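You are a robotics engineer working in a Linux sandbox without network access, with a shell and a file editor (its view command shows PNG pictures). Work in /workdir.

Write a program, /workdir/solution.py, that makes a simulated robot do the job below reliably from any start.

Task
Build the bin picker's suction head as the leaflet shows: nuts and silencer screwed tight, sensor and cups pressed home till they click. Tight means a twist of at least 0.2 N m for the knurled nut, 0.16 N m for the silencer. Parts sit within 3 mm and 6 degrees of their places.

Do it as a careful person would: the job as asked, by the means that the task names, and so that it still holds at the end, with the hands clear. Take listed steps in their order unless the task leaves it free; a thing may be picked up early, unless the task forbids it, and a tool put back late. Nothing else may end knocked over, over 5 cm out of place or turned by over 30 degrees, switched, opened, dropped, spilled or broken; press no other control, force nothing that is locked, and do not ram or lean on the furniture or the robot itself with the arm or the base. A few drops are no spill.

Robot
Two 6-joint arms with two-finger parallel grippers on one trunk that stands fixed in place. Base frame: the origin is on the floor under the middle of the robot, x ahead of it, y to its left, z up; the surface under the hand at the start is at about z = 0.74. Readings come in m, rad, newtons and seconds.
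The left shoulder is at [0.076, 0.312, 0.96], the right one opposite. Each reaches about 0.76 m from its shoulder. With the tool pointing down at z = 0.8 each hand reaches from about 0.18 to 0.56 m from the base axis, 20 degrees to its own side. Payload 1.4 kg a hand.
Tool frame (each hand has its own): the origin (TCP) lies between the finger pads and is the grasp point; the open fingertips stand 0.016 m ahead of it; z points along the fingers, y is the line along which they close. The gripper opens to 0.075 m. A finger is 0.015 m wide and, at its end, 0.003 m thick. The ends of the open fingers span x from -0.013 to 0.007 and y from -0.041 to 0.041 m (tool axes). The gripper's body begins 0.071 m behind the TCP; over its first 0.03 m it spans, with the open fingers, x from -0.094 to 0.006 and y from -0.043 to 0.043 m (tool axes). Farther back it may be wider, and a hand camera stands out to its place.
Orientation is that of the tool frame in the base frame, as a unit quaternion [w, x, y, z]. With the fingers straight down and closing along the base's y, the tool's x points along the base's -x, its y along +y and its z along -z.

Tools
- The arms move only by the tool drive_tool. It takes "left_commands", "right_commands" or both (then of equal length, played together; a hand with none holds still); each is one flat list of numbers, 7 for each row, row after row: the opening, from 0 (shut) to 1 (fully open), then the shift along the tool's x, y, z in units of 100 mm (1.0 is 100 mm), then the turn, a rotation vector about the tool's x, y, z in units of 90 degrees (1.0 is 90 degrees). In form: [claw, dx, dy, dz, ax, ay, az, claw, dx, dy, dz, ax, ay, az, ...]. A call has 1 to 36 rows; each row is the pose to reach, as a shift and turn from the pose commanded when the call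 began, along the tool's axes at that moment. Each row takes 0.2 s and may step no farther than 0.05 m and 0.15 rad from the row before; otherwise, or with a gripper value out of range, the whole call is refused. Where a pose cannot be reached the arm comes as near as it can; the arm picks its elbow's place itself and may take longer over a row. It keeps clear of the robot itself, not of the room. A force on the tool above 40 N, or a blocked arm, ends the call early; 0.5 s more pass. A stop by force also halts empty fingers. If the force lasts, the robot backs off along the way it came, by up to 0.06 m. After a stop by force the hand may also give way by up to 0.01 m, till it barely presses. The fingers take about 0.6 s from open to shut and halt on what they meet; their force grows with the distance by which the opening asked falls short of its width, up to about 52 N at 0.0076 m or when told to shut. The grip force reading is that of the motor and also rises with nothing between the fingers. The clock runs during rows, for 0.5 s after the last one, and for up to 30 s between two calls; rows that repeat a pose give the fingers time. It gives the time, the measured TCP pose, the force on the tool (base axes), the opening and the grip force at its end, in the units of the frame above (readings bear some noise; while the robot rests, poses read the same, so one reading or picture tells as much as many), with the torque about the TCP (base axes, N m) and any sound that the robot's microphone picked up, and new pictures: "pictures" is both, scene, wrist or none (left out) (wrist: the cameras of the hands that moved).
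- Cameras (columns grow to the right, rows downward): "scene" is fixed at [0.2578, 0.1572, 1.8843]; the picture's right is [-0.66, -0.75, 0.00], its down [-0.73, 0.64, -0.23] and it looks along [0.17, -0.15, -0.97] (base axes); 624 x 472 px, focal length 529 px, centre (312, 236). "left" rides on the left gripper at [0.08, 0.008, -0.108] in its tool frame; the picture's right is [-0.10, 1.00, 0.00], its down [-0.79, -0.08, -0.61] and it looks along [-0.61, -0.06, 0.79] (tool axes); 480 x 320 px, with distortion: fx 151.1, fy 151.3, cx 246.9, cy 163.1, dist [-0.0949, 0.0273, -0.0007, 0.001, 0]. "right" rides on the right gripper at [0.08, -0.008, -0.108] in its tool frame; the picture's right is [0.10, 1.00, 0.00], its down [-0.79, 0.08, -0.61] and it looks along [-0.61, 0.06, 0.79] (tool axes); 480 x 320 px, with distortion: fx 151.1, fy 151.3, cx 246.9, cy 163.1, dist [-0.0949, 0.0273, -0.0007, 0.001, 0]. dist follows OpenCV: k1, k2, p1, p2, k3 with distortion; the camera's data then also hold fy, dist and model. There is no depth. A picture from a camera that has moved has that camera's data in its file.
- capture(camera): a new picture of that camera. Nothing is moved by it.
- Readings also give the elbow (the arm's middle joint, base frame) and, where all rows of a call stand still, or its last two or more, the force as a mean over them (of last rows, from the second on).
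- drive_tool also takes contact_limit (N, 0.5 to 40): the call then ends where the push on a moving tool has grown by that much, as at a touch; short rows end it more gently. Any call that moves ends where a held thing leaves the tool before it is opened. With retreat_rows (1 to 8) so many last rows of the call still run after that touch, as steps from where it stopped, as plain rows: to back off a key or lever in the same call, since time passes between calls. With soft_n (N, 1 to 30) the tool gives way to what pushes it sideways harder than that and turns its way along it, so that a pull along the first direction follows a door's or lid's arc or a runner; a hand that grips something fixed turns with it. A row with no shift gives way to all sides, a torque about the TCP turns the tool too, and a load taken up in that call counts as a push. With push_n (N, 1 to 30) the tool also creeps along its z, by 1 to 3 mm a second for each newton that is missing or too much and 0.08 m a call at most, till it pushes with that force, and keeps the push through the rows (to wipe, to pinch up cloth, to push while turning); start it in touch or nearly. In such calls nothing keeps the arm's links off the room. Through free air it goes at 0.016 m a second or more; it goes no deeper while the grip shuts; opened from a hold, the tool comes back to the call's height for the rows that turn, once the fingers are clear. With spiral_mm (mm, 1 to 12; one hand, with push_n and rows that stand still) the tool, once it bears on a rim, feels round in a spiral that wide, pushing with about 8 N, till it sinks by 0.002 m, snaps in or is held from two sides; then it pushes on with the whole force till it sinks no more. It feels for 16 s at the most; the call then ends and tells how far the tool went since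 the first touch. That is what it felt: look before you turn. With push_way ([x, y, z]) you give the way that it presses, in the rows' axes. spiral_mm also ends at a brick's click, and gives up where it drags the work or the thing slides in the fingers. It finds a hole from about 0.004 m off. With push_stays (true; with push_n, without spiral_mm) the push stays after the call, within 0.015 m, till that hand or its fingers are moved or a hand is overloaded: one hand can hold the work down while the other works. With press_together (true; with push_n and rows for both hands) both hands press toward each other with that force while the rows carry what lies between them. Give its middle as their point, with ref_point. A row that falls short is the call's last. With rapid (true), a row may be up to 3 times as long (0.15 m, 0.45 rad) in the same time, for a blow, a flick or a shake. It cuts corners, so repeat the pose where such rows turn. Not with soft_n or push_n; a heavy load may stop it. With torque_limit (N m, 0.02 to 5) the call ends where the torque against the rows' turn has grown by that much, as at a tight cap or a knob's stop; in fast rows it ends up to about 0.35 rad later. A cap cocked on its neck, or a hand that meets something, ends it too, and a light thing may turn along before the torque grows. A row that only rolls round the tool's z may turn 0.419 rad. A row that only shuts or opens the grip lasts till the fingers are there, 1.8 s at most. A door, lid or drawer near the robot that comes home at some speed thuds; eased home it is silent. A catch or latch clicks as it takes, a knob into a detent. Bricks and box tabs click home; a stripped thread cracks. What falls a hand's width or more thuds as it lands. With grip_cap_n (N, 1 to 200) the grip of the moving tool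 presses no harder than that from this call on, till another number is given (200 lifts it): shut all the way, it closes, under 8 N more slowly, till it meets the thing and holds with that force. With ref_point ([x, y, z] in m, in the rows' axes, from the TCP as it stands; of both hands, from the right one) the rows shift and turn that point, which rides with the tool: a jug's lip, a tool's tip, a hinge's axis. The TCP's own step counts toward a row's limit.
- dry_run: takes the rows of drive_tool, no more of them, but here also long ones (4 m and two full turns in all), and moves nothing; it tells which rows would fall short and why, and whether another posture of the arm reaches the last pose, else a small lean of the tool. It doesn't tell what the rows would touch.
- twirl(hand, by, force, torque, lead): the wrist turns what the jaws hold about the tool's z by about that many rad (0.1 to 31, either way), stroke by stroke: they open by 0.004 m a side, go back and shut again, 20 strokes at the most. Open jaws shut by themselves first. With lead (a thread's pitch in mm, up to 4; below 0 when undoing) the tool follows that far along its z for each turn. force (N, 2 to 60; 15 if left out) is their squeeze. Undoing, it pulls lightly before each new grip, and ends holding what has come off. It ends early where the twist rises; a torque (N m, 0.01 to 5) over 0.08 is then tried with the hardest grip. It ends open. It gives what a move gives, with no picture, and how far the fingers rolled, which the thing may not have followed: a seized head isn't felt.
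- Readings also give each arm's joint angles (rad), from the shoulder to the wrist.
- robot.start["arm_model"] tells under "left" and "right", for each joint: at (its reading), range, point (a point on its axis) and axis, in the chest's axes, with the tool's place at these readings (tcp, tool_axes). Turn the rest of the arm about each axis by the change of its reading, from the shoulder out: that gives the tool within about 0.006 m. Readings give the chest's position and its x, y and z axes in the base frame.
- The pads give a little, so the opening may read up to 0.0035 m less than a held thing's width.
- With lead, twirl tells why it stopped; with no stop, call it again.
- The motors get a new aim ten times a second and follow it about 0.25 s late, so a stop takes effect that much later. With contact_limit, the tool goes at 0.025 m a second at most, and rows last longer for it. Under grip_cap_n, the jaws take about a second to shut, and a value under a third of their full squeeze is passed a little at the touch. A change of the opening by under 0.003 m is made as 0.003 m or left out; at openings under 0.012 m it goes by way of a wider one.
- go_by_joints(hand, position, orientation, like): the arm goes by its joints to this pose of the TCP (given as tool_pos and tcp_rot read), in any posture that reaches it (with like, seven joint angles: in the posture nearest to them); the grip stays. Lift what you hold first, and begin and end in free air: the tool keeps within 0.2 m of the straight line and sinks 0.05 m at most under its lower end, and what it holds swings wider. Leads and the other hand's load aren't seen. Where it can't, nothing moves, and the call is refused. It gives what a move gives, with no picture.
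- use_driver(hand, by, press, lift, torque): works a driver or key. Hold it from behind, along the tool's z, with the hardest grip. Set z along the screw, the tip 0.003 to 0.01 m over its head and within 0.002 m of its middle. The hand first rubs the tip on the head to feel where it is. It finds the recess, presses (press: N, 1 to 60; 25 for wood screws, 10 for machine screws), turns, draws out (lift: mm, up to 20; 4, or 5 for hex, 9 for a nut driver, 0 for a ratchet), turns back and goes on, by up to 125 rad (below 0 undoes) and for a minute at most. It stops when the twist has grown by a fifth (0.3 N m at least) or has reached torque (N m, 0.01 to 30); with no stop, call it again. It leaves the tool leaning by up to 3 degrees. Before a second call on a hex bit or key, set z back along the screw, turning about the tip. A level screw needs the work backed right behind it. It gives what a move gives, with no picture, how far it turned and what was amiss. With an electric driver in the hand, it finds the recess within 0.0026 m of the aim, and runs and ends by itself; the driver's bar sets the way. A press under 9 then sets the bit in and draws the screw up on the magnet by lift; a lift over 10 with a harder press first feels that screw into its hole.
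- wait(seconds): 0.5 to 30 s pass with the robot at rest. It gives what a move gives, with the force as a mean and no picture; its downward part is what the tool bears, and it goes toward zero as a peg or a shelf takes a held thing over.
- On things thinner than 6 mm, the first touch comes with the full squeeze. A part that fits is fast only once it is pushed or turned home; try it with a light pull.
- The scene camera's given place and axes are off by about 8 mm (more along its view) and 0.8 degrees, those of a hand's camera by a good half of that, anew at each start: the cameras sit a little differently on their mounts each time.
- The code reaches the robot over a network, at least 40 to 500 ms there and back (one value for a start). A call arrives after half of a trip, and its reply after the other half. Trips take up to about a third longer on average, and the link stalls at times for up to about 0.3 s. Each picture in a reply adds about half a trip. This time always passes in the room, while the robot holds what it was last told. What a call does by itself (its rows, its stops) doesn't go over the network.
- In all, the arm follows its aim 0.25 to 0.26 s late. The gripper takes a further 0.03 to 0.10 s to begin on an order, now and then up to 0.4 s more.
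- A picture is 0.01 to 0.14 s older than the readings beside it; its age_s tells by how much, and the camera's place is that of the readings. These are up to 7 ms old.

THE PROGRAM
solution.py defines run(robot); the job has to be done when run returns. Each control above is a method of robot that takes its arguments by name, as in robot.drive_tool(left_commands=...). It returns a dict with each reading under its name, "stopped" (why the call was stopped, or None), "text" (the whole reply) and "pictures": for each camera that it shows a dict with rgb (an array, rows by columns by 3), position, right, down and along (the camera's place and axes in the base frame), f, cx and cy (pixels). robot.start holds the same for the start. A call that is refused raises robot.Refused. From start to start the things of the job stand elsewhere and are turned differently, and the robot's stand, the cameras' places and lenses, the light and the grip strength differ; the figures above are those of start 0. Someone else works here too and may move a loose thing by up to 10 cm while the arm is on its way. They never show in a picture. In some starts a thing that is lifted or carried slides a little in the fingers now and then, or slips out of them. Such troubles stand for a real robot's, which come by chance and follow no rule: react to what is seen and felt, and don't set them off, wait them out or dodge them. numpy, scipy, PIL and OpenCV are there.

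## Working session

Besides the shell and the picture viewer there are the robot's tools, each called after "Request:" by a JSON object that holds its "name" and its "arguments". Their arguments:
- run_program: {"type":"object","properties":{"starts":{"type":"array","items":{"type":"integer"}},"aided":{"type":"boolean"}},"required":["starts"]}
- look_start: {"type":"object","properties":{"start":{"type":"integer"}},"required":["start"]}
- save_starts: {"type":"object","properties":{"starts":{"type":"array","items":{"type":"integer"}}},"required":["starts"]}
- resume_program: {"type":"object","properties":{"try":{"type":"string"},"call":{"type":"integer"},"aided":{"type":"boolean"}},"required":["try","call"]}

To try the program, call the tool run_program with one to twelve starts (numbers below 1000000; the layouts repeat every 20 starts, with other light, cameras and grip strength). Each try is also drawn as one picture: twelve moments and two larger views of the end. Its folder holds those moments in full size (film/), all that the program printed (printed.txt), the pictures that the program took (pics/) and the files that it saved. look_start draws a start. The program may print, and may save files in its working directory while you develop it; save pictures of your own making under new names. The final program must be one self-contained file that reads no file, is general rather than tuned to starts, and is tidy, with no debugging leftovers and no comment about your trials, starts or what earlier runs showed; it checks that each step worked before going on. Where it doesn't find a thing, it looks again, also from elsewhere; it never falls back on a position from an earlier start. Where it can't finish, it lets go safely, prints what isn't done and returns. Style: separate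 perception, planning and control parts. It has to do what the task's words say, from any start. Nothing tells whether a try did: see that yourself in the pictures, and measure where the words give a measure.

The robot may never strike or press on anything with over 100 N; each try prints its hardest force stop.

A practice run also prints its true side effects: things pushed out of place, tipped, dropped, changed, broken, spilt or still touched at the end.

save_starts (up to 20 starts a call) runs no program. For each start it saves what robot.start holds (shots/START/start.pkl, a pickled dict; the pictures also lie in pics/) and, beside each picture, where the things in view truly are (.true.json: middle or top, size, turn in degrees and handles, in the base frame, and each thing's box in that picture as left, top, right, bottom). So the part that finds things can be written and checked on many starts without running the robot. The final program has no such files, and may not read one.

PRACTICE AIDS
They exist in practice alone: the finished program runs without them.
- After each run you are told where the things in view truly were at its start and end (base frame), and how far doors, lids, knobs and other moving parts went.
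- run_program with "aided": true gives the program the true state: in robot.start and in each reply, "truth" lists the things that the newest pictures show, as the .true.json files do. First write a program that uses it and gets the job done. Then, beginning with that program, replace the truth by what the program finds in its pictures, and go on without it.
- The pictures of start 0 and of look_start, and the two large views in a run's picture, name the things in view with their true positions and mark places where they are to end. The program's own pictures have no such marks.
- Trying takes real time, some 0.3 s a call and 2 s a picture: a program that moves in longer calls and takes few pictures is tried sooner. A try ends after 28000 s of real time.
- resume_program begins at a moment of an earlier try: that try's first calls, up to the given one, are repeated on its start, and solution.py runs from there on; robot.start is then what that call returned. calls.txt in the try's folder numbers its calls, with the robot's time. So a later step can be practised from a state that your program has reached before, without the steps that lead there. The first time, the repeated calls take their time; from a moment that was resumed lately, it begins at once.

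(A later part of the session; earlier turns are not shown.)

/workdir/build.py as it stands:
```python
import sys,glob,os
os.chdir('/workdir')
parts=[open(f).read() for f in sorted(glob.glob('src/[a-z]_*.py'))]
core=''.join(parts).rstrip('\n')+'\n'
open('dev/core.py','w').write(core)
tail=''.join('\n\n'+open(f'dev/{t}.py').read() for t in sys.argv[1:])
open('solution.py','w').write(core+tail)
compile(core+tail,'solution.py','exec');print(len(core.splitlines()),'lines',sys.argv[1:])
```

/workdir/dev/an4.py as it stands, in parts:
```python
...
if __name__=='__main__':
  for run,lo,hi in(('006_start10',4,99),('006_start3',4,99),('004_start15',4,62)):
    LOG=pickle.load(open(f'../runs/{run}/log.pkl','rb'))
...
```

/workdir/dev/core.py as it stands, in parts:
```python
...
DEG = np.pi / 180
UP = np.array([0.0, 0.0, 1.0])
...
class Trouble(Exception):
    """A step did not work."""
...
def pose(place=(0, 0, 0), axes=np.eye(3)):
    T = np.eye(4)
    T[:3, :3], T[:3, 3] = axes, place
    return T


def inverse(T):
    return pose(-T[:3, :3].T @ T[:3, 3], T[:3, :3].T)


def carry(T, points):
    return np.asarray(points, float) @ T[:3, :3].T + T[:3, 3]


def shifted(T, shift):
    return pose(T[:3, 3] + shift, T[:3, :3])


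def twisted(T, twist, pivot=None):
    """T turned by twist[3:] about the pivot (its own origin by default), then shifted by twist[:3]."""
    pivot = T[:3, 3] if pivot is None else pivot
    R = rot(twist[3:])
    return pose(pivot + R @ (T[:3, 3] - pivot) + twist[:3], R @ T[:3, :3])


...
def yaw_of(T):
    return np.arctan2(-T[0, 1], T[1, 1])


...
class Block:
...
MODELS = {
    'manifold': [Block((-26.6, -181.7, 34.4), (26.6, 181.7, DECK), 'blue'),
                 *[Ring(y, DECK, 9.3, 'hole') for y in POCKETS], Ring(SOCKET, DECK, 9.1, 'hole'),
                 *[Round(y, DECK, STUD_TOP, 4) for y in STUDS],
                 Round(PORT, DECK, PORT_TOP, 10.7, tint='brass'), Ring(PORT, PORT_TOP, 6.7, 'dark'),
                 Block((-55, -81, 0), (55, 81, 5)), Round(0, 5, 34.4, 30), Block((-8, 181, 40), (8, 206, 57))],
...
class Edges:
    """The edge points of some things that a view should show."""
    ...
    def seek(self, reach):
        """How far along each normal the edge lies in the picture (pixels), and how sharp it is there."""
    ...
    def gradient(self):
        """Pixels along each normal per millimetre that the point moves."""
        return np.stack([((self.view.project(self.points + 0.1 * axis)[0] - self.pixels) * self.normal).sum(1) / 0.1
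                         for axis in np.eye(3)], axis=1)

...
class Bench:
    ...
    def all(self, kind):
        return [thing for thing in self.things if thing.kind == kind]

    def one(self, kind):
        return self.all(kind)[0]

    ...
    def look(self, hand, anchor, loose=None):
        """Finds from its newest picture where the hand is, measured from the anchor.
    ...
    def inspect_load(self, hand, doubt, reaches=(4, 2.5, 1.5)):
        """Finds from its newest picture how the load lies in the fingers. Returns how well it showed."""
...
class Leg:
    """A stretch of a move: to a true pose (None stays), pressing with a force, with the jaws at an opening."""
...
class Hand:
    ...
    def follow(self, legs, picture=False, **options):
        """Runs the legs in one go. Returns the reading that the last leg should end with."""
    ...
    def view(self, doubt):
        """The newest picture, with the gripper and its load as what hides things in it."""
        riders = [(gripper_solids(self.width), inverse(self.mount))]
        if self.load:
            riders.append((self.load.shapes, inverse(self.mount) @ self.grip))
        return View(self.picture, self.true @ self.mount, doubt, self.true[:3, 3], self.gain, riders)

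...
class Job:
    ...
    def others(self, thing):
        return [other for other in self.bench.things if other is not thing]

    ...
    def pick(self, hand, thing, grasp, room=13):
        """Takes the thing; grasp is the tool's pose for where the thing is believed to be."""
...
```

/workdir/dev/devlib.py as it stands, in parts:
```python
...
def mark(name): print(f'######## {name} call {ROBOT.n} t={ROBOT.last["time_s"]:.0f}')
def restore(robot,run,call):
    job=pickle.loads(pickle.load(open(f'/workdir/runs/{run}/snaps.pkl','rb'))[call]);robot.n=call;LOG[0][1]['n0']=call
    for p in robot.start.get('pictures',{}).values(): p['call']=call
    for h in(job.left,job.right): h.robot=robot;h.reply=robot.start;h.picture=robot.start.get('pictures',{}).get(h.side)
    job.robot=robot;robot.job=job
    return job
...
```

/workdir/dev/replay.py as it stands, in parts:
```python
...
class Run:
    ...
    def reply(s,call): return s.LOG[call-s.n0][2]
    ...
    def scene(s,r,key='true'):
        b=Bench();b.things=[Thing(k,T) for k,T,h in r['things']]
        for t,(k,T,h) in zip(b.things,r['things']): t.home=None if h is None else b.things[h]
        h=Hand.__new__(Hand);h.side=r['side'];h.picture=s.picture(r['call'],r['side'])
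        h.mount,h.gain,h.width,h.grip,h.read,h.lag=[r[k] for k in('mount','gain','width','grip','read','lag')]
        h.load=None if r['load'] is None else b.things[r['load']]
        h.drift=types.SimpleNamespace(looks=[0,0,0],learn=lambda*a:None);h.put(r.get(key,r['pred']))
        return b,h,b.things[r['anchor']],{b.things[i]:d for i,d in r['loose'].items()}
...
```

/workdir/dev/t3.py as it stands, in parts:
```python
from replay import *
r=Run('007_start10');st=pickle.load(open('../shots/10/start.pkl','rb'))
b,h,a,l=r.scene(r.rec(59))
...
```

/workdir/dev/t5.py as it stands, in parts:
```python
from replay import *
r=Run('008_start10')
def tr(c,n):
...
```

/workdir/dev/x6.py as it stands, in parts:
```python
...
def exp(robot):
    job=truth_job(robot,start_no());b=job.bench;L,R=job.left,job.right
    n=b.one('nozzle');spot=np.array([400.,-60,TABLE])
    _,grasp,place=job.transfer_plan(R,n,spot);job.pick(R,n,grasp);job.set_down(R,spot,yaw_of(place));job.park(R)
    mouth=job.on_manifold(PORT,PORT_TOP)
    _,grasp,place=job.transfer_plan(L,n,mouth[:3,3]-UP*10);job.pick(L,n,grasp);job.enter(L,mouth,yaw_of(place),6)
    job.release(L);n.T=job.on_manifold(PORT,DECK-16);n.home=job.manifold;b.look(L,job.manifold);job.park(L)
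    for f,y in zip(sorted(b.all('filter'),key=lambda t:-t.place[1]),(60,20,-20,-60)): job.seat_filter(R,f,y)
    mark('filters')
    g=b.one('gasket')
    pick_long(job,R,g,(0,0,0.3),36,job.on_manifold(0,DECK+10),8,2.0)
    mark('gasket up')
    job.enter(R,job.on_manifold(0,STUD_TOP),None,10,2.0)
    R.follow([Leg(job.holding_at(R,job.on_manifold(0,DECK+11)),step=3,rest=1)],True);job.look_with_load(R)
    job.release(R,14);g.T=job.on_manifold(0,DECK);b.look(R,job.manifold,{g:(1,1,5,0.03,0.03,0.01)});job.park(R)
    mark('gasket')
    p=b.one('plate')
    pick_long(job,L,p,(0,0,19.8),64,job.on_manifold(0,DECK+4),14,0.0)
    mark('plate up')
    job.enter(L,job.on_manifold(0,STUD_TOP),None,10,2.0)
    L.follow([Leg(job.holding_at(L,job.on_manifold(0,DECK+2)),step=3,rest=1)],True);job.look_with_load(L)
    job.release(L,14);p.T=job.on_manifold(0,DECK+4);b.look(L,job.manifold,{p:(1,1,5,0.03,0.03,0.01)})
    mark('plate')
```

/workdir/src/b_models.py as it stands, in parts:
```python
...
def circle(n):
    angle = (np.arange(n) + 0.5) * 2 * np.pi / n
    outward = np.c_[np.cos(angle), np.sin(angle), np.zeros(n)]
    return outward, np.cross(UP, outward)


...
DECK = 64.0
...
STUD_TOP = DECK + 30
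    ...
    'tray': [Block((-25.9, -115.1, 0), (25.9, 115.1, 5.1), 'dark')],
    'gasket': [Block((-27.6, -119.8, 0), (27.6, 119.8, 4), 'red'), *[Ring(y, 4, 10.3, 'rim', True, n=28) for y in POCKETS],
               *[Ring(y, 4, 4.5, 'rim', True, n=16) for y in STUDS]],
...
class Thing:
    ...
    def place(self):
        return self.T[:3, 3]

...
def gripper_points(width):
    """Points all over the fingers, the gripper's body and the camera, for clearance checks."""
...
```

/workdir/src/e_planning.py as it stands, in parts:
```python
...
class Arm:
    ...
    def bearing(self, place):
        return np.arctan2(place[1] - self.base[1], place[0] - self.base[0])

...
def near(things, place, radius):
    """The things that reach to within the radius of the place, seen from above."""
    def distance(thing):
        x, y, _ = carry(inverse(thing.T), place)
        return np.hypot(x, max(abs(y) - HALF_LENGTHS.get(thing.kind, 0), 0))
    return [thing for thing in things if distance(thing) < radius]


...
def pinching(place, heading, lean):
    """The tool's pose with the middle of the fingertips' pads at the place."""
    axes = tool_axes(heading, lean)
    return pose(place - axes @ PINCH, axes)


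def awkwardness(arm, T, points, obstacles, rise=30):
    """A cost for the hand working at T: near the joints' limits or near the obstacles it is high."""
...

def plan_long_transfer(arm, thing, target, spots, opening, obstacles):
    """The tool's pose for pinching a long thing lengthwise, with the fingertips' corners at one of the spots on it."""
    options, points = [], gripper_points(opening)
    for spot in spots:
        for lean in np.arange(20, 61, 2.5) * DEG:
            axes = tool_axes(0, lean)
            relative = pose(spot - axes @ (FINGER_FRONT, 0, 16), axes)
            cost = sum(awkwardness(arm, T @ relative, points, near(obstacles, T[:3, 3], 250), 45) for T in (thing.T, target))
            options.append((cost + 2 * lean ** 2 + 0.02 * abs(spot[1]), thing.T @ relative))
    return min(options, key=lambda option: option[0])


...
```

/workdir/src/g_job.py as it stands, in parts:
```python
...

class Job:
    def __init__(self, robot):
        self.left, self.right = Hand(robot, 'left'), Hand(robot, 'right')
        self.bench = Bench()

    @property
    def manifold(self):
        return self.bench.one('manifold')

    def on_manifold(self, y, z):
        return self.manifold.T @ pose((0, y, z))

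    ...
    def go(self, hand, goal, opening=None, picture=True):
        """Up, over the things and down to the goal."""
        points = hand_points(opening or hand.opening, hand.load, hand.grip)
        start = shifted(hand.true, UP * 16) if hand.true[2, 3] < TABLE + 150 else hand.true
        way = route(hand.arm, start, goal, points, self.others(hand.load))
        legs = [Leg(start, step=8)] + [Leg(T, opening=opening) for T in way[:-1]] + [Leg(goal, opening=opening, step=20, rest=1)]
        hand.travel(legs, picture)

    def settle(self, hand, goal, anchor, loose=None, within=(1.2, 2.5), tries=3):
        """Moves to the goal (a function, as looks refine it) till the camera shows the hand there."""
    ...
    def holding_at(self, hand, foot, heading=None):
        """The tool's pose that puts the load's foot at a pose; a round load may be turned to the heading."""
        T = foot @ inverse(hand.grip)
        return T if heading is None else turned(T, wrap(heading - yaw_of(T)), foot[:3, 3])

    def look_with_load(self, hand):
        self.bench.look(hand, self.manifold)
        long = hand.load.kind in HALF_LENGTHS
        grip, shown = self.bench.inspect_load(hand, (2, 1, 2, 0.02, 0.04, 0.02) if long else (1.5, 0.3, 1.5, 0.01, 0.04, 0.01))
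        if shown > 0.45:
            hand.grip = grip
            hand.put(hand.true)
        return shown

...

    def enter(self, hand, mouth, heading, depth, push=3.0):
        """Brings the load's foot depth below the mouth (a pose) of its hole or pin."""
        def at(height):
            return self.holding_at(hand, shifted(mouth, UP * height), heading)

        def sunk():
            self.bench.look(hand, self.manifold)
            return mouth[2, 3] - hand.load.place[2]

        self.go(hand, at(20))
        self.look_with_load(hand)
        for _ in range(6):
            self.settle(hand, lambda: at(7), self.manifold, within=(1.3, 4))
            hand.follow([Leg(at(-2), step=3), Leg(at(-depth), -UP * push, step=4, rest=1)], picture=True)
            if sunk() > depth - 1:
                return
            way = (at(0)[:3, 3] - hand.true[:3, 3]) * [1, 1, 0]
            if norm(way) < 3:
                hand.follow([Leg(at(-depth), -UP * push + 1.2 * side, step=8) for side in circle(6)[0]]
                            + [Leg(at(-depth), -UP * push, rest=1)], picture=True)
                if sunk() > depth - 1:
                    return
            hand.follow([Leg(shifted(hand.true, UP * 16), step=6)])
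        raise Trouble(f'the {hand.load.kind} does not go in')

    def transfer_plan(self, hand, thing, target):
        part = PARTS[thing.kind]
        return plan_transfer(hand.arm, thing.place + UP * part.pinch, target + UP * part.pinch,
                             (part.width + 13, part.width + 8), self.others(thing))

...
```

```bash
cd /workdir/dev; cat > t6.py <<'EOF'
from replay import *
import core
r=Run('008_start10')
def tr(c,n):
    t=[t for t in r.reply(c)['truth'] if n in t['name']][0];return np.array(t['centre'])*1e3,t['yaw']+90
M=MODELS['manifold']
def trial(name,man=M,gs=MODELS['gasket'],kinds=None):
  E=[]
  for rec in r.LOOKS[::2]:
    c=rec['call']
    if c<56: continue
    b,h,a,l=r.scene(rec);h.load.shapes=gs;h.grip=h.grip.copy();h.grip[1,3]=0;h.grip=twisted(h.grip,np.r_[0,0,0,h.true[2,:3]*-0.01])
    G,q=b.inspect_load(h,(5,5,5,0.05,0.05,0.05),(3,2,1.5));h.grip=G
    a.shapes=man
    if kinds: b.things=[t for t in b.things if t.kind in kinds]
    b.look(h,a);T=h.true@G
    t,y=tr(c,'gasket');E.append(np.r_[q,carry(T,(0,0,2))-t-[0.3,0.3,0],np.degrees(yaw_of(T))-y])
  print(name,np.mean(E,0),'sd',np.std(E,0))
trial('base')
trial('manifold only',kinds=('manifold','gasket'))
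trial('manifold+filters',kinds=('manifold','gasket','filter'))
trial('block only',man=M[:1],kinds=('manifold','gasket'))
g2=[Block((-28,-120,0),(28,120,4),'red')]+MODELS['gasket'][1:]
trial('gasket 240x56',gs=g2)
trial('gasket holes only',gs=[Block((-28,-120,0),(28,120,4))]+MODELS['gasket'][1:])
# residuals per shape
from collections import defaultdict
for run in('008_start10','007_start10','006_start3'):
  try: r=Run(run)
  except Exception as e: print(e);continue
  R=defaultdict(list)
  for rec in r.LOOKS:
    if 'true' not in rec: continue
    b,h,a,l=r.scene(rec)
    if a.kind!='manifold':continue
    v=h.view((0,)*6);e=Edges(v,[a],b.things);o,s=e.seek(1.5);g=e.gradient();P=carry(inverse(a.T),e.points)
    for p,oo,ss,gg in zip(P,o,s,g):
        if ss<6: continue
        if abs(abs(p[0])-26.6)<.01 or abs(abs(p[1])-181.7)<.01: k=('x%+d'%np.sign(p[0]) if abs(abs(p[0])-26.6)<.01 else '')+('y%+d'%np.sign(p[1]) if abs(abs(p[1])-181.7)<.01 else '')+('top' if p[2]>63.9 else 'bot' if p[2]<34.5 else '')
        else: k='ring%d'%(20*round(p[1]/20) if abs(p[1])>100 else 0)
        R[h.side,k].append(oo)
  print(run,{k[0][0]+k[1]:(round(float(np.median(v)),2),len(v)) for k,v in sorted(R.items())})
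EOF
python3 t6.py
```

```text
base [0.92 -0.78 0.05 0.23 0.08] sd [0.01 0.22 0.26 0.27 0.16]
manifold only [0.92 -0.48 0.30 0.12 -0.00] sd [0.01 0.25 0.89 0.27 0.22]
manifold+filters [0.92 -0.64 0.03 0.21 0.05] sd [0.01 0.23 0.25 0.27 0.15]
block only [0.92 -0.45 -0.05 0.12 0.06] sd [0.01 0.22 0.28 0.30 0.16]
gasket 240x56 [0.92 -0.35 0.06 0.16 0.08] sd [0.01 0.23 0.26 0.27 0.15]
gasket holes only [0.89 -0.79 0.07 0.19 0.12] sd [0.01 0.27 0.27 0.27 0.15]
008_start10 {'lring-160': (-0.1, 92), 'lring0': (-0.06, 584), 'lring140': (0.12, 20), 'lring160': (0.14, 70), 'lring180': (0.31, 12), 'lx+1top': (-0.01, 228), 'lx+1y+1': (-0.1, 16), 'lx-1bot': (0.04, 247), 'lx-1y-1': (-0.13, 16), 'ly+1bot': (0.27, 12), 'ly-1top': (-0.05, 32), 'rring-160': (0.03, 689), 'rring0': (0.09, 1413), 'rring160': (-0.15, 899), 'rring180': (0.23, 29), 'rx+1top': (0.06, 1321), 'rx+1y-1': (0.15, 4), 'rx-1bot': (0.1, 1688), 'rx-1y+1': (0.1, 172), 'rx-1y-1': (-0.06, 108), 'ry+1top': (0.05, 207), 'ry-1bot': (-0.09, 8), 'ry-1top': (0.08, 255)}
007_start10 {'lring-160': (-0.13, 289), 'lring0': (-0.07, 1287), 'lring140': (0.23, 69), 'lring160': (0.21, 228), 'lring180': (0.25, 42), 'lx+1top': (-0.03, 576), 'lx+1y+1': (-0.09, 55), 'lx-1bot': (0.01, 535), 'lx-1y-1': (-0.12, 56), 'ly+1bot': (0.19, 44), 'ly-1top': (-0.03, 112), 'rring-160': (0.06, 161), 'rring0': (0.09, 821), 'rring160': (-0.28, 371), 'rring180': (-0.13, 4), 'rx+1top': (0.02, 517), 'rx-1bot': (0.15, 524), 'rx-1y+1': (-0.2, 64), 'rx-1y-1': (-0.09, 12), 'ry+1top': (-0.11, 73), 'ry-1top': (0.02, 47)}
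006_start3 {}
```

```bash
cd /workdir && python3 - <<'EOF'
def sub(f,a,b,n=1):
    s=open(f).read();assert s.count(a)>=1,(f,a);open(f,'w').write(s.replace(a,b,n))
sub('src/b_models.py',"(-27.6, -119.8, 0), (27.6, 119.8, 4)","(-28, -120, 0), (28, 120, 4)")
s=open('src/g_job.py').read()
a=s.index('    def enter(');b=s.index('    def transfer_plan')
s=s[:a]+'''    def enter(self, hand, mouth, heading, depth, push=2.5):
        """Brings the load's foot depth below the mouth (a pose) of its hole or pin, pecking till it finds it."""
        def at(height):
            return self.holding_at(hand, shifted(mouth, UP * height + aside), heading)

        def sunk():
            self.bench.look(hand, self.manifold)
            return mouth[2, 3] - hand.load.place[2]

        aside = np.zeros(3)
        self.go(hand, at(20))
        self.look_with_load(hand)
        for aside in PECKS:
            self.settle(hand, lambda: at(6), self.manifold, within=(1.3, 4), tries=2)
            hand.follow([Leg(at(-1), step=2.5), Leg(at(-2), -UP * push, step=4, rest=1)], picture=True)
            if sunk() > 1.2:
                if hand.load.place[2] > mouth[2, 3] - depth:
                    hand.follow([Leg(at(-depth), -UP * push, step=4, rest=1)], picture=True)
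                if sunk() > depth - 1:
                    return
            hand.follow([Leg(shifted(hand.true, UP * 14), step=6)])
        raise Trouble(f'the {hand.load.kind} does not go in')

'''+s[b:]
s=s.replace('''

class Job:''','''PECKS = np.r_[np.zeros((2, 3)), circle(6)[0][[0, 3, 1, 4, 2, 5]], 1.8 * circle(6)[0][[2, 5, 1, 4, 0, 3]]]


class Job:''')
s=s.replace("(2, 1, 2, 0.02, 0.04, 0.02)","(2, 0.3, 2, 0.02, 0.04, 0.02)")
open('src/g_job.py','w').write(s)
s=open('dev/x6.py').read()
a=s.index("    job=truth_job");b=s.index("    job.enter(R,job.on_manifold(0,STUD_TOP)")
s=s[:a]+"    job=restore(robot,'008_start10',55);b=job.bench;L,R=job.left,job.right;g=b.one('gasket');R.grip[1,3]=0\n"+s[b:]
open('dev/x7.py','w').write(s)
EOF
python3 build.py devlib x7
```

```text
970 lines ['devlib', 'x7']
```

Request:
{"name": "resume_program", "arguments": {"try": "008_start10", "call": 55, "aided": true}}

```text
start 10: the program ran to its end; ended at 213 s after 22 calls; force stops 0; side effects: none; picture: runs/009_start10/film.png
truly, at the start (base frame, m): filter cartridge middle [0.476, -0.18, 0.757], turned -90.0 degrees; filter cartridge middle [0.476, -0.264, 0.757], turned -90.0 degrees; filter cartridge middle [0.476, -0.306, 0.757], turned -90.0 degrees; filter cartridge middle [0.476, -0.39, 0.757], turned -90.0 degrees; ejector nozzle middle [0.476, -0.222, 0.764], turned -90.0 degrees; gasket middle [0.581, -0.305, 0.756], turned -90.0 degrees; cup plate middle [0.581, 0.405, 0.769], turned -90.0 degrees; knurled nut middle [0.41, 0.049, 0.748], turned -75.0 degrees; knurled nut middle [0.492, 0.157, 0.748], turned -123.0 degrees; silencer middle [0.478, -0.027, 0.758], turned -58.0 degrees; proximity sensor middle [0.476, -0.348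, 0.766], turned -90.0 degrees; large suction cup middle [0.476, 0.478, 0.763], turned -90.0 degrees; small suction cup middle [0.476, 0.416, 0.763], turned -90.0 degrees; small suction cup middle [0.476, 0.292, 0.763], turned -90.0 degrees; large suction cup middle [0.476, 0.354, 0.763], turned -90.0 degrees
truly, at the end (base frame, m): ejector nozzle middle [0.566, 0.209, 0.808], turned -34.0 degrees; gasket middle [0.566, 0.049, 0.806], turned -90.0 degrees; cup plate middle [0.565, 0.05, 0.823], turned -90.0 degrees; knurled nut middle [0.41, 0.049, 0.748], turned -75.0 degrees; knurled nut middle [0.492, 0.157, 0.748], turned -123.0 degrees; silencer middle [0.478, -0.027, 0.758], turned -58.0 degrees; proximity sensor middle [0.476, -0.348, 0.766], turned -90.0 degrees; large suction cup middle [0.476, 0.478, 0.763], turned -90.0 degrees; small suction cup middle [0.476, 0.416, 0.763], turned -90.0 degrees; small suction cup middle [0.476, 0.292, 0.763], turned -90.0 degrees; large suction cup middle [0.476, 0.354, 0.763], turned -90.0 degrees; leaflet middle [0.762, 0.02, 0.873], turned -97.0 degrees
ettle q=0.88 sur=[-0.1 -0.4 -0.4] plate:0.78 w=64.0 F=[-0.3 -0.5 -1.5] Mz=0.01 off=[-0.5 -2.5 -1.6] [-0.4 0.2 -0.2] TRUE=[581 405 769] 0/-90 e-t=[-0.2 -0.1 0.0]
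[67] l settle q=0.92 sur=[0.1 -0.3 0.1] plate:0.78 w=64.0 F=[-0.8 -0.8 -0.9] Mz=0.01 off=[-0.1 -2.1 -1.2] [-0.3 0.0 -0.1] TRUE=[581 405 769] 0/-90 e-t=[-0.1 -0.1 0.0]
[68] l pick_long q=0.78 sur=[0.2 0.1 0.4] plate:0.74 w=64.0 F=[0.1 -0.5 0.1] Mz=0.01 off=[-0.6 -0.6 -0.2] [-0.1 -0.0 -0.1] TRUE=[581 405 769] 0/-90 e-t=[0.0 -0.3 0.0]
[69] l pick_long q=0.48 sur=[-0.0 0.2 -0.2] plate:0.75 w=54.9 F=[-3.1 -0.9 0.9] Mz=-0.01 TRUE=[581 405 769] 0/-90 e-t=[0.1 -0.4 0.0]
[70] l pick_long q=0.81 sur=[-0.8 0.3 -1.2]  w=48.0 F=[0.0 0.3 -3.9] Mz=0.00 off=[-3.4 -1.1 -2.7] [-0.4 0.8 0.1] TRUE=[584 403 789] 1/-91 e-t=[-6.6 0.3 2.3]
      load q=0.79 moved=[7.5 -0.1 -1.6] [0.0 -1.3 -1.2] foot=[584.7 403.1 774.7] rv=[-0.3 -0.5 -1.2] e-t=[0.6 0.2 0.7]
######## plate up call 70 t=197
[71] l go q=0.86 sur=[-2.6 -2.3 -0.3]  w=48.0 F=[-3.3 1.9 -3.9] Mz=-0.03 off=[-4.7 -2.9 1.6] [-0.4 -0.1 -0.5] TRUE=[562  46 870] 1/-90 e-t=[-0.8 0.6 0.6]
      load q=0.74 moved=[-0.0 -0.0 -0.1] [0.0 0.2 -0.1] foot=[561.1 46.5 855.5] rv=[-0.3 0.1 -0.6] e-t=[-0.8 0.6 0.5]
[72] l settle q=0.83 sur=[1.9 1.1 -0.1]  w=48.0 F=[-1.5 0.0 -1.1] Mz=0.00 off=[0.5 1.8 -3.1] [0.2 1.2 -0.0] TRUE=[566  51 852] 1/-90 e-t=[-0.2 0.7 -0.3]
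      load q=0.76 moved=[-0.0 -0.0 -0.0] [0.0 0.1 0.1] foot=[565.5 51.7 836.7] rv=[0.2 1.3 0.1] e-t=[-0.2 0.7 -0.3]
[73] l settle q=0.84 sur=[0.5 0.6 -1.0]  w=48.0 F=[8.7 -5.7 -2.1] Mz=0.01 off=[-0.0 1.4 -4.0] [0.4 0.8 0.2] TRUE=[565  51 851] 0/-90 e-t=[0.4 0.4 -0.2]
      load q=0.75 moved=[-0.1 -0.0 -0.0] [0.0 0.1 0.0] foot=[565.2 51.5 835.8] rv=[0.4 0.9 0.2] e-t=[0.4 0.3 -0.2]
[74] l enter q=0.89 sur=[0.9 0.2 0.7]  w=48.0 F=[0.1 0.6 -2.2] Mz=-0.02 off=[-0.6 1.1 -5.9] [0.2 0.5 0.1] TRUE=[565  51 841] 0/-90 e-t=[0.0 -0.0 -0.0]
[75] l enter q=0.90 sur=[0.1 0.8 0.0]  w=48.0 F=[1.7 -0.8 -2.1] Mz=-0.09 off=[-0.3 1.4 -4.2] [0.1 0.6 0.0] TRUE=[565  51 835] 0/-90 e-t=[0.2 0.2 -0.3]
[76] l exp q=0.88 sur=[0.0 -0.6 -0.0]  w=48.0 F=[-0.3 0.6 -0.7] Mz=0.05 off=[0.2 0.3 1.8] [0.1 0.1 0.0] TRUE=[565  50 823] 0/-90 e-t=[1.0 0.1 -0.2]
      load q=0.77 moved=[-0.2 -0.0 0.2] [-0.0 0.3 0.0] foot=[565.8 50.1 808.0] rv=[0.0 0.4 0.0] e-t=[0.9 0.1 -0.0]
[77] l release q=0.89 sur=[0.7 -1.1 0.5] plate:0.71 w=61.9 F=[0.7 -0.2 -1.0] Mz=0.00 off=[1.0 -1.1 -0.3] [0.2 0.2 0.1] TRUE=[565  50 823] 0/-90 e-t=[0.6 0.1 0.1]
######## plate call 77 t=213
```

```bash
cd /workdir && head -18 runs/009_start10/printed.txt | cut -c1-200; tail -2 runs/009_start10/calls.txt; cd dev; python3 replay.py 009_start10 2 3 "(80,90,400,290)" 68 69 70 76
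```

```text
[56] r go q=0.70 sur=[-2.6 0.8 -0.3]  w=17.5 F=[-10.6 -9.3 -2.1] Mz=0.00 off=[-3.1 0.9 0.2] [0.7 0.3 0.4] TRUE=[563  51 855] 1/-90 e-t=[-0.3 -0.1 1.1]
      load q=0.95 moved=[0.1 0.0 0.0] [-0.1 0.3 -0.5] foot=[562.7 51.0 854.2] rv=[0.6 0.6 -0.1] e-t=[-0.3 -0.1 1.2]
[57] r settle q=0.76 sur=[0.5 -0.8 -0.9]  w=17.5 F=[-2.5 -1.0 0.0] Mz=0.01 off=[0.2 -1.6 -1.6] [-0.3 0.1 -0.2] TRUE=[566  48 840] 0/-90 e-t=[0.0 0.1 0.4]
      load q=0.93 moved=[0.0 0.1 -0.0] [-0.0 -0.1 -0.1] foot=[566.1 48.2 838.4] rv=[-0.4 0.0 -0.3] e-t=[0.1 0.2 0.4]
[58] r settle q=0.78 sur=[0.3 -0.3 -0.3]  w=17.5 F=[-0.5 0.2 -0.7] Mz=0.00 off=[0.1 -0.7 -1.7] [-0.2 0.0 -0.1] TRUE=[566  49 840] 0/-90 e-t=[-0.1 0.0 0.3]
      load q=0.92 moved=[0.0 0.0 -0.0] [-0.0 -0.1 -0.1] foot=[566.0 49.1 838.2] rv=[-0.2 -0.1 -0.2] e-t=[-0.0 0.1 0.2]
[59] r enter q=0.75 sur=[0.6 -0.3 -0.3]  w=17.5 F=[-1.4 -0.3 -0.2] Mz=-0.06 off=[-0.7 -0.7 -7.5] [-0.2 0.8 0.0] TRUE=[565  49 826] 1/-90 e-t=[-0.0 0.1 0.4]
[60] r enter q=0.82 sur=[0.4 -0.7 -0.1]  w=17.5 F=[0.7 1.8 0.9] Mz=0.03 off=[-0.8 -1.1 -5.0] [0.1 0.2 0.1] TRUE=[565  49 821] 0/-90 e-t=[0.0 -0.3 -0.0]
[61] r exp q=0.83 sur=[0.1 -0.5 -0.1]  w=17.5 F=[-1.0 -2.6 0.0] Mz=-0.01 off=[1.3 -0.2 2.2] [0.1 -0.1 0.1] TRUE=[567  50 819] 0/-90 e-t=[0.1 -0.3 0.2]
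      load q=0.87 moved=[-0.1 0.0 -0.0] [-0.0 -0.1 -0.0] foot=[567.0 49.7 817.1] rv=[0.1 -0.2 0.1] e-t=[0.0 -0.3 0.1]
[62] r release q=0.92 sur=[-0.4 0.6 -0.0] gasket:0.94 w=31.6 F=[-1.7 0.5 -0.2] Mz=-0.04 off=[-0.7 1.4 0.9] [-0.2 -0.3 0.0] TRUE=[566  49 806] 0/-90 e-t=[-0.3 0.4 0.4]
[63] r go w=31.6 F=[-0.1 0.6 -0.3] Mz=0.02 off=[1.4 -0.8 0.8] [-0.1 -0.3 -0.4]
######## gasket call 63 t=181
[64] l go q=0.89 sur=[0.8 -3.1 -0.5] plate:0.79 w=64.0 F=[-0.6 -0.1 0.7] Mz=-0.03 off=[-0.1 -3.2 -2.0] [-0.7 0.3 0.0] TRUE=[581 405 769] 0/-90 e-t=[-0.3 0.2 0.0]
[65] l settle q=0.92 sur=[0.4 -1.8 -0.3] plate:0.78 w=64.0 F=[0.0 -0.9 1.1] Mz=0.03 off=[-0.9 -2.5 -2.0] [-0.3 0.4 0.2] TRUE=[581 405 769] 0/-90 e-t=[-0.2 0.1 0.0]
[66] l settle q=0.88 sur=[-0.1 -0.4 -0.4] plate:0.78 w=64.0 F=[-0.3 -0.5 -1.5] Mz=0.01 off=[-0.5 -2.5 -1.6] [-0.4 0.2 -0.2] TRUE=[581 405 769] 0/-90 e-t=[-0.2 -0.1 0.0]
[67] l settle q=0.92 sur=[0.1 -0.3 0.1] plate:0.78 w=64.0 F=[-0.8 -0.8 -0.9] Mz=0.01 off=[-0.1 -2.1 -1.2] [-0.3 0.0 -0.1] TRUE=[581 405 769] 0/-90 e-t=[-0.1 -0.1 0.0]
[68] l pick_long q=0.78 sur=[0.2 0.1 0.4] plate:0.74 w=64.0 F=[0.1 -0.5 0.1] Mz=0.01 off=[-0.6 -0.6 -0.2] [-0.1 -0.0 -0.1] TRUE=[581 405 769] 0/-90 e-t=[0.0 -0.3 0.0]
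76 210.0 s drive_tool
77 213.0 s drive_tool
```

View /workdir/v/c.png

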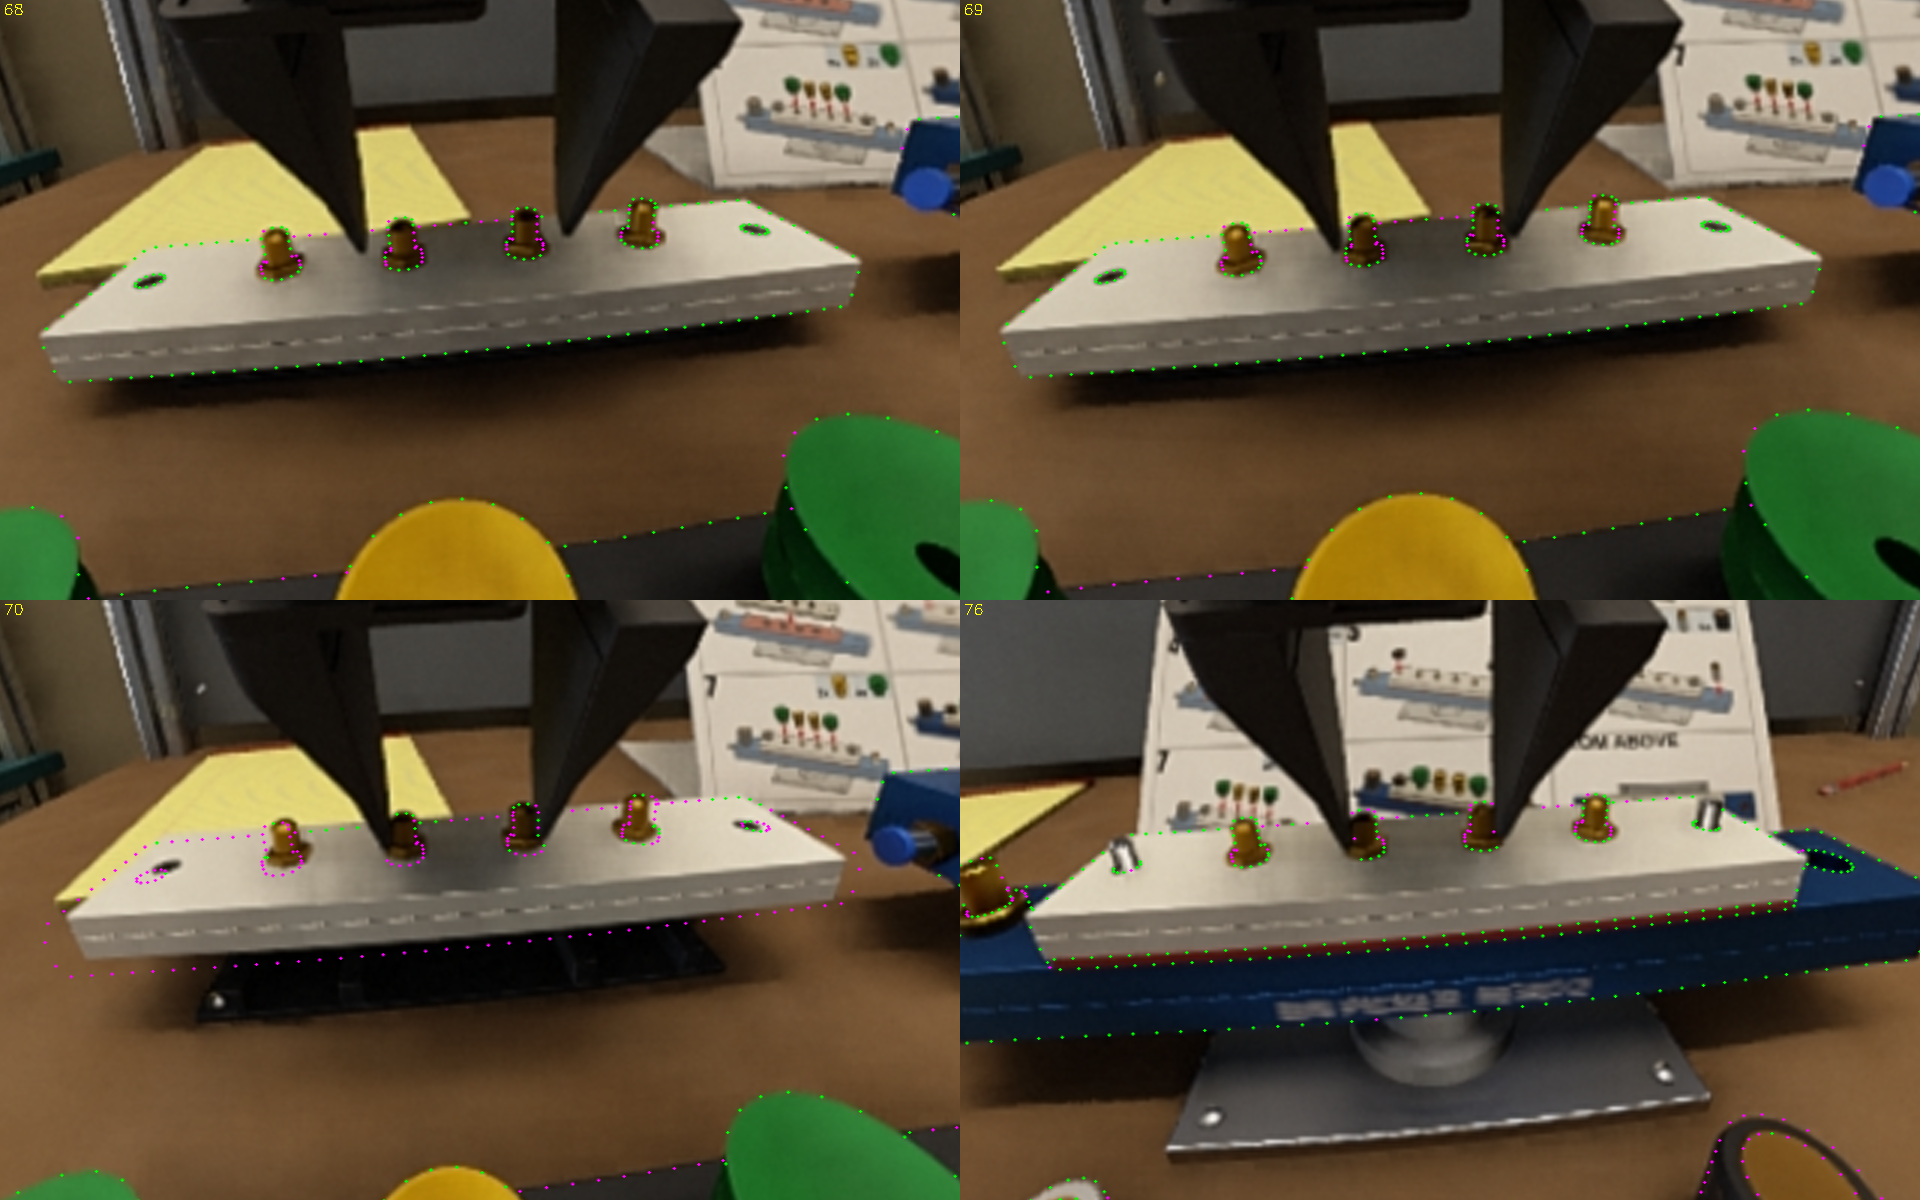

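```bash
cd /workdir && python3 - <<'EOF'
def sub(f,a,b,n=1):
    s=open(f).read();assert s.count(a)>=1,(f,a);open(f,'w').write(s.replace(a,b,n))
sub('src/e_planning.py','def plan_long_transfer(','''def plan_strokes(arm, place, lean, opening, obstacles):
    """The cost, and the first and last heading, of clockwise strokes about the vertical through the place."""
    points, obstacles = gripper_points(opening), near(obstacles, place, 150)
    headings = arm.bearing(place) + np.arange(70, -71, -10) * DEG
    costs = [awkwardness(arm, pinching(place, heading, lean), points, obstacles) for heading in headings]
    return min((max(costs[i:i + n + 1]) + 25 / n + 0.02 * abs(i + n / 2 - 7), headings[i], headings[i + n])
               for n in range(3, 11) for i in range(len(headings) - n))


def plan_screwing(arm, source, target, opening, obstacles):
    """The cost, the tool's pose for taking a round thing, and the lean and headings for screwing it down."""
    options = []
    for lean in np.arange(18, 49, 3) * DEG:
        (a, grasp), (b, *headings) = (plan(arm, place, lean, opening, obstacles)
                                      for plan, place in ((best_heading, source), (plan_strokes, target)))
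        options.append((a + b + 4 * lean ** 2, grasp, lean, headings))
    return min(options, key=lambda option: option[0])


def plan_long_transfer(''')
EOF
cat > dev/x8.py <<'EOF'
def arc(place,lean,h0,h1,**k):
    n=int(np.ceil(abs(h1-h0)/0.135))
    return [Leg(pinching(place,h0+(h1-h0)*i/n,lean),turn=0.149,**k) for i in range(1,n+1)]
def exp(robot):
    job=restore(robot,'009_start10',77);b=job.bench;L,R=job.left,job.right
    for k in('plate','gasket'): b.one(k).home=job.manifold
    b.one('plate').T=job.on_manifold(0,DECK+4);b.one('gasket').T=job.on_manifold(0,DECK)
    n=max(b.all('nut'),key=lambda t:t.place[1]);mouth=job.on_manifold(104,STUD_TOP)
    t0=time.time()
    c,grasp,lean,(h0,h1)=plan_screwing(L.arm,n.place+UP*13,mouth[:3,3]+UP*5,41,job.others(n));print(c,lean/DEG,h0/DEG,h1/DEG,time.time()-t0)
    job.pick(L,n,grasp);mark('nut up')
    at=lambda z:job.holding_at(L,shifted(mouth,UP*z),h0)
    job.go(L,at(20));job.look_with_load(L)
    job.settle(L,lambda:at(6),job.manifold,within=(1.0,4))
    L.follow([Leg(at(-1),step=2.5),Leg(at(-3),-UP*2.5,step=4,rest=1)],True);job.look_with_load(L)
    mark('nut on')
    place=np.r_[mouth[:2,3],n.place[2]+13]
    L.follow(arc(place,lean,h0,h1,force=-UP*2.5)+[Leg(rest=1)],True);job.look_with_load(L)
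    L.load=None;L.weight=0;n.T=pose(np.r_[mouth[:2,3],n.place[2]]);loose={n:(0,0,2,0,0,0)}
    for i in range(3):
        place=n.place+UP*13
        L.follow([Leg(pinching(place,h1,lean)),Leg(opening=40,rest=1)]+arc(place,lean,h1,h0)+[Leg(rest=1)],True);b.look(L,job.manifold,loose)
        L.follow([Leg(opening=0,rest=2)]+arc(place,lean,h0,h1,force=-UP*2)+[Leg(rest=1)],True,grip_cap_n=14);b.look(L,job.manifold,loose)
EOF
python3 build.py devlib x8
```

```text
989 lines ['devlib', 'x8']
```

Request:
{"name": "resume_program", "arguments": {"try": "009_start10", "call": 77, "aided": true}}

```text
start 10: the program ran to its end; ended at 264 s after 13 calls; force stops 0; side effects: sh nut2 is still touched; picture: runs/010_start10/film.png
truly, at the start (base frame, m): filter cartridge middle [0.476, -0.18, 0.757], turned -90.0 degrees; filter cartridge middle [0.476, -0.264, 0.757], turned -90.0 degrees; filter cartridge middle [0.476, -0.306, 0.757], turned -90.0 degrees; filter cartridge middle [0.476, -0.39, 0.757], turned -90.0 degrees; ejector nozzle middle [0.476, -0.222, 0.764], turned -90.0 degrees; gasket middle [0.581, -0.305, 0.756], turned -90.0 degrees; cup plate middle [0.581, 0.405, 0.769], turned -90.0 degrees; knurled nut middle [0.41, 0.049, 0.748], turned -75.0 degrees; knurled nut middle [0.492, 0.157, 0.748], turned -123.0 degrees; silencer middle [0.478, -0.027, 0.758], turned -58.0 degrees; proximity sensor middle [0.476, -0.348, 0.766], turned -90.0 degrees; large suction cup middle [0.476, 0.478, 0.763], turned -90.0 degrees; small suction cup middle [0.476, 0.416, 0.763], turned -90.0 degrees; small suction cup middle [0.476, 0.292, 0.763], turned -90.0 degrees; large suction cup middle [0.476, 0.354, 0.763], turned -90.0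 degrees
truly, at the end (base frame, m): ejector nozzle middle [0.566, 0.209, 0.808], turned -34.0 degrees; gasket middle [0.566, 0.049, 0.806], turned -90.0 degrees; cup plate middle [0.565, 0.05, 0.823], turned -90.0 degrees; knurled nut middle [0.41, 0.049, 0.748], turned -75.0 degrees; knurled nut middle [0.566, 0.154, 0.838], turned -110.0 degrees; silencer middle [0.478, -0.027, 0.758], turned -58.0 degrees; proximity sensor middle [0.476, -0.348, 0.766], turned -90.0 degrees; large suction cup middle [0.476, 0.478, 0.763], turned -90.0 degrees; small suction cup middle [0.476, 0.416, 0.763], turned -90.0 degrees; small suction cup middle [0.476, 0.292, 0.763], turned -90.0 degrees; large suction cup middle [0.476, 0.354, 0.763], turned -90.0 degrees; leaflet middle [0.762, 0.02, 0.873], turned -97.0 degrees; notepad middle [0.801, 0.52, 0.744], turned -82.0 degrees
ut:0.70 w=40.9 F=[-0.7 0.0 0.8] Mz=0.03 off=[-1.1 -0.1 -1.1] [-0.0 0.1 0.2] TRUE=[492 157 748] 0/-123 e-t=[-0.5 0.1 0.0]
[79] l settle q=0.86 sur=[0.5 -0.9 -0.1] nut:0.50 w=40.9 F=[0.6 -0.3 0.9] Mz=0.04 off=[0.7 -1.0 -1.3] [-0.1 -0.1 0.2] TRUE=[492 157 748] 0/-123 e-t=[-0.9 -0.3 0.0]
[80] l pick q=0.82 sur=[0.1 0.3 0.0] nut:0.50 w=26.1 F=[0.1 0.0 0.6] Mz=0.00 TRUE=[491 158 748] 0/-123 e-t=[-0.4 -0.4 0.0]
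######## nut up call 80 t=221
[81] l go q=0.76 sur=[0.9 -1.8 0.7]  w=26.1 F=[-3.5 1.0 -1.6] Mz=-0.03 off=[0.5 -1.7 1.6] [-0.8 0.0 -0.5] TRUE=[566 152 863] 0/-71 e-t=[0.3 -0.1 0.6]
      load q=0.57 moved=[0.0 -0.0 0.1] [0.2 -0.3 0.0] foot=[566.3 151.8 855.7] rv=[-0.6 -0.2 18.7] e-t=[0.3 -0.1 0.7]
[82] l settle q=0.90 sur=[-0.4 -0.9 0.4]  w=26.1 F=[-3.4 0.6 0.4] Mz=-0.02 off=[-0.2 -0.2 -1.8] [0.3 0.1 0.1] TRUE=[566 154 845] 1/-71 e-t=[-0.4 -0.4 1.2]
      load q=0.57 moved=[-0.0 -0.1 0.1] [0.1 -0.2 0.0] foot=[565.5 153.6 838.3] rv=[0.4 -0.2 19.3] e-t=[-0.5 -0.5 1.3]
[83] l exp q=0.85 sur=[0.0 -0.3 0.7]  w=26.1 F=[-1.6 1.4 2.8] Mz=0.02 off=[-0.5 -0.7 1.7] [0.2 -0.1 -0.1] TRUE=[566 154 839] 0/-71 e-t=[-0.6 -0.9 1.7]
      load q=0.50 moved=[-0.1 -0.1 0.1] [-0.0 -0.0 0.0] foot=[565.3 153.0 832.8] rv=[0.1 -0.2 19.2] e-t=[-0.7 -1.0 1.8]
######## nut on call 83 t=229
[84] l exp q=0.71 sur=[0.1 -1.6 -0.3]  w=26.1 F=[-9.4 1.1 0.3] Mz=0.09 off=[0.9 -0.6 -4.1] [0.4 0.5 0.3] TRUE=[566 154 839] 0/-171 e-t=[0.2 -0.2 0.2]
      load q=0.39 moved=[0.0 0.0 0.0] [0.0 0.0 0.0] foot=[566.2 153.7 831.2] rv=[-0.5 -0.1 -80.5] e-t=[0.2 -0.2 0.2]
[85] l exp q=0.80 sur=[0.2 0.8 -0.2] nut:0.45 w=40.0 F=[-8.8 4.4 -0.9] Mz=-0.02 off=[1.6 -0.1 0.7] [-0.1 0.0 0.1] TRUE=[566 154 839] 0/-171 e-t=[-0.2 -0.2 0.6]
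[86] l exp q=0.74 sur=[-0.2 -0.3 -0.1] nut:0.38 w=26.8 F=[-7.0 0.0 0.5] Mz=0.02 off=[0.8 -0.9 -3.2] [-0.1 0.0 0.1] TRUE=[566 154 839] 0/90 e-t=[-0.2 -0.2 0.6]
[87] l exp q=0.79 sur=[0.2 0.2 0.0] nut:0.50 w=39.8 F=[-6.3 3.0 -0.4] Mz=-0.03 off=[0.4 0.1 0.4] [0.2 -0.1 0.1] TRUE=[566 154 839] 0/90 e-t=[-0.2 -0.2 0.4]
[88] l exp q=0.76 sur=[-0.2 0.1 0.1] nut:0.34 w=26.8 F=[-6.7 0.2 0.9] Mz=0.04 off=[0.8 -0.4 -2.6] [-0.2 0.2 0.1] TRUE=[566 154 838] 0/-10 e-t=[-0.2 -0.2 1.4]
[89] l exp q=0.79 sur=[-0.0 0.2 0.0] nut:0.45 w=39.8 F=[-6.5 3.4 -0.6] Mz=0.01 off=[0.5 0.2 0.2] [0.0 -0.1 -0.2] TRUE=[566 154 838] 0/-10 e-t=[-0.2 -0.2 1.1]
[90] l exp q=0.72 sur=[-0.0 -0.6 -0.4] nut:0.29 w=26.1 F=[-9.6 0.5 0.2] Mz=0.06 off=[0.7 -0.7 -2.9] [0.2 -0.0 0.1] TRUE=[566 154 838] 0/-110 e-t=[-0.2 -0.2 1.1]
```

```bash
cd /workdir/dev; python3 replay.py 010_start10 3 8 "(195,130,275,215)" 78 79 82 85 86 89
```

```text
(no output)
```

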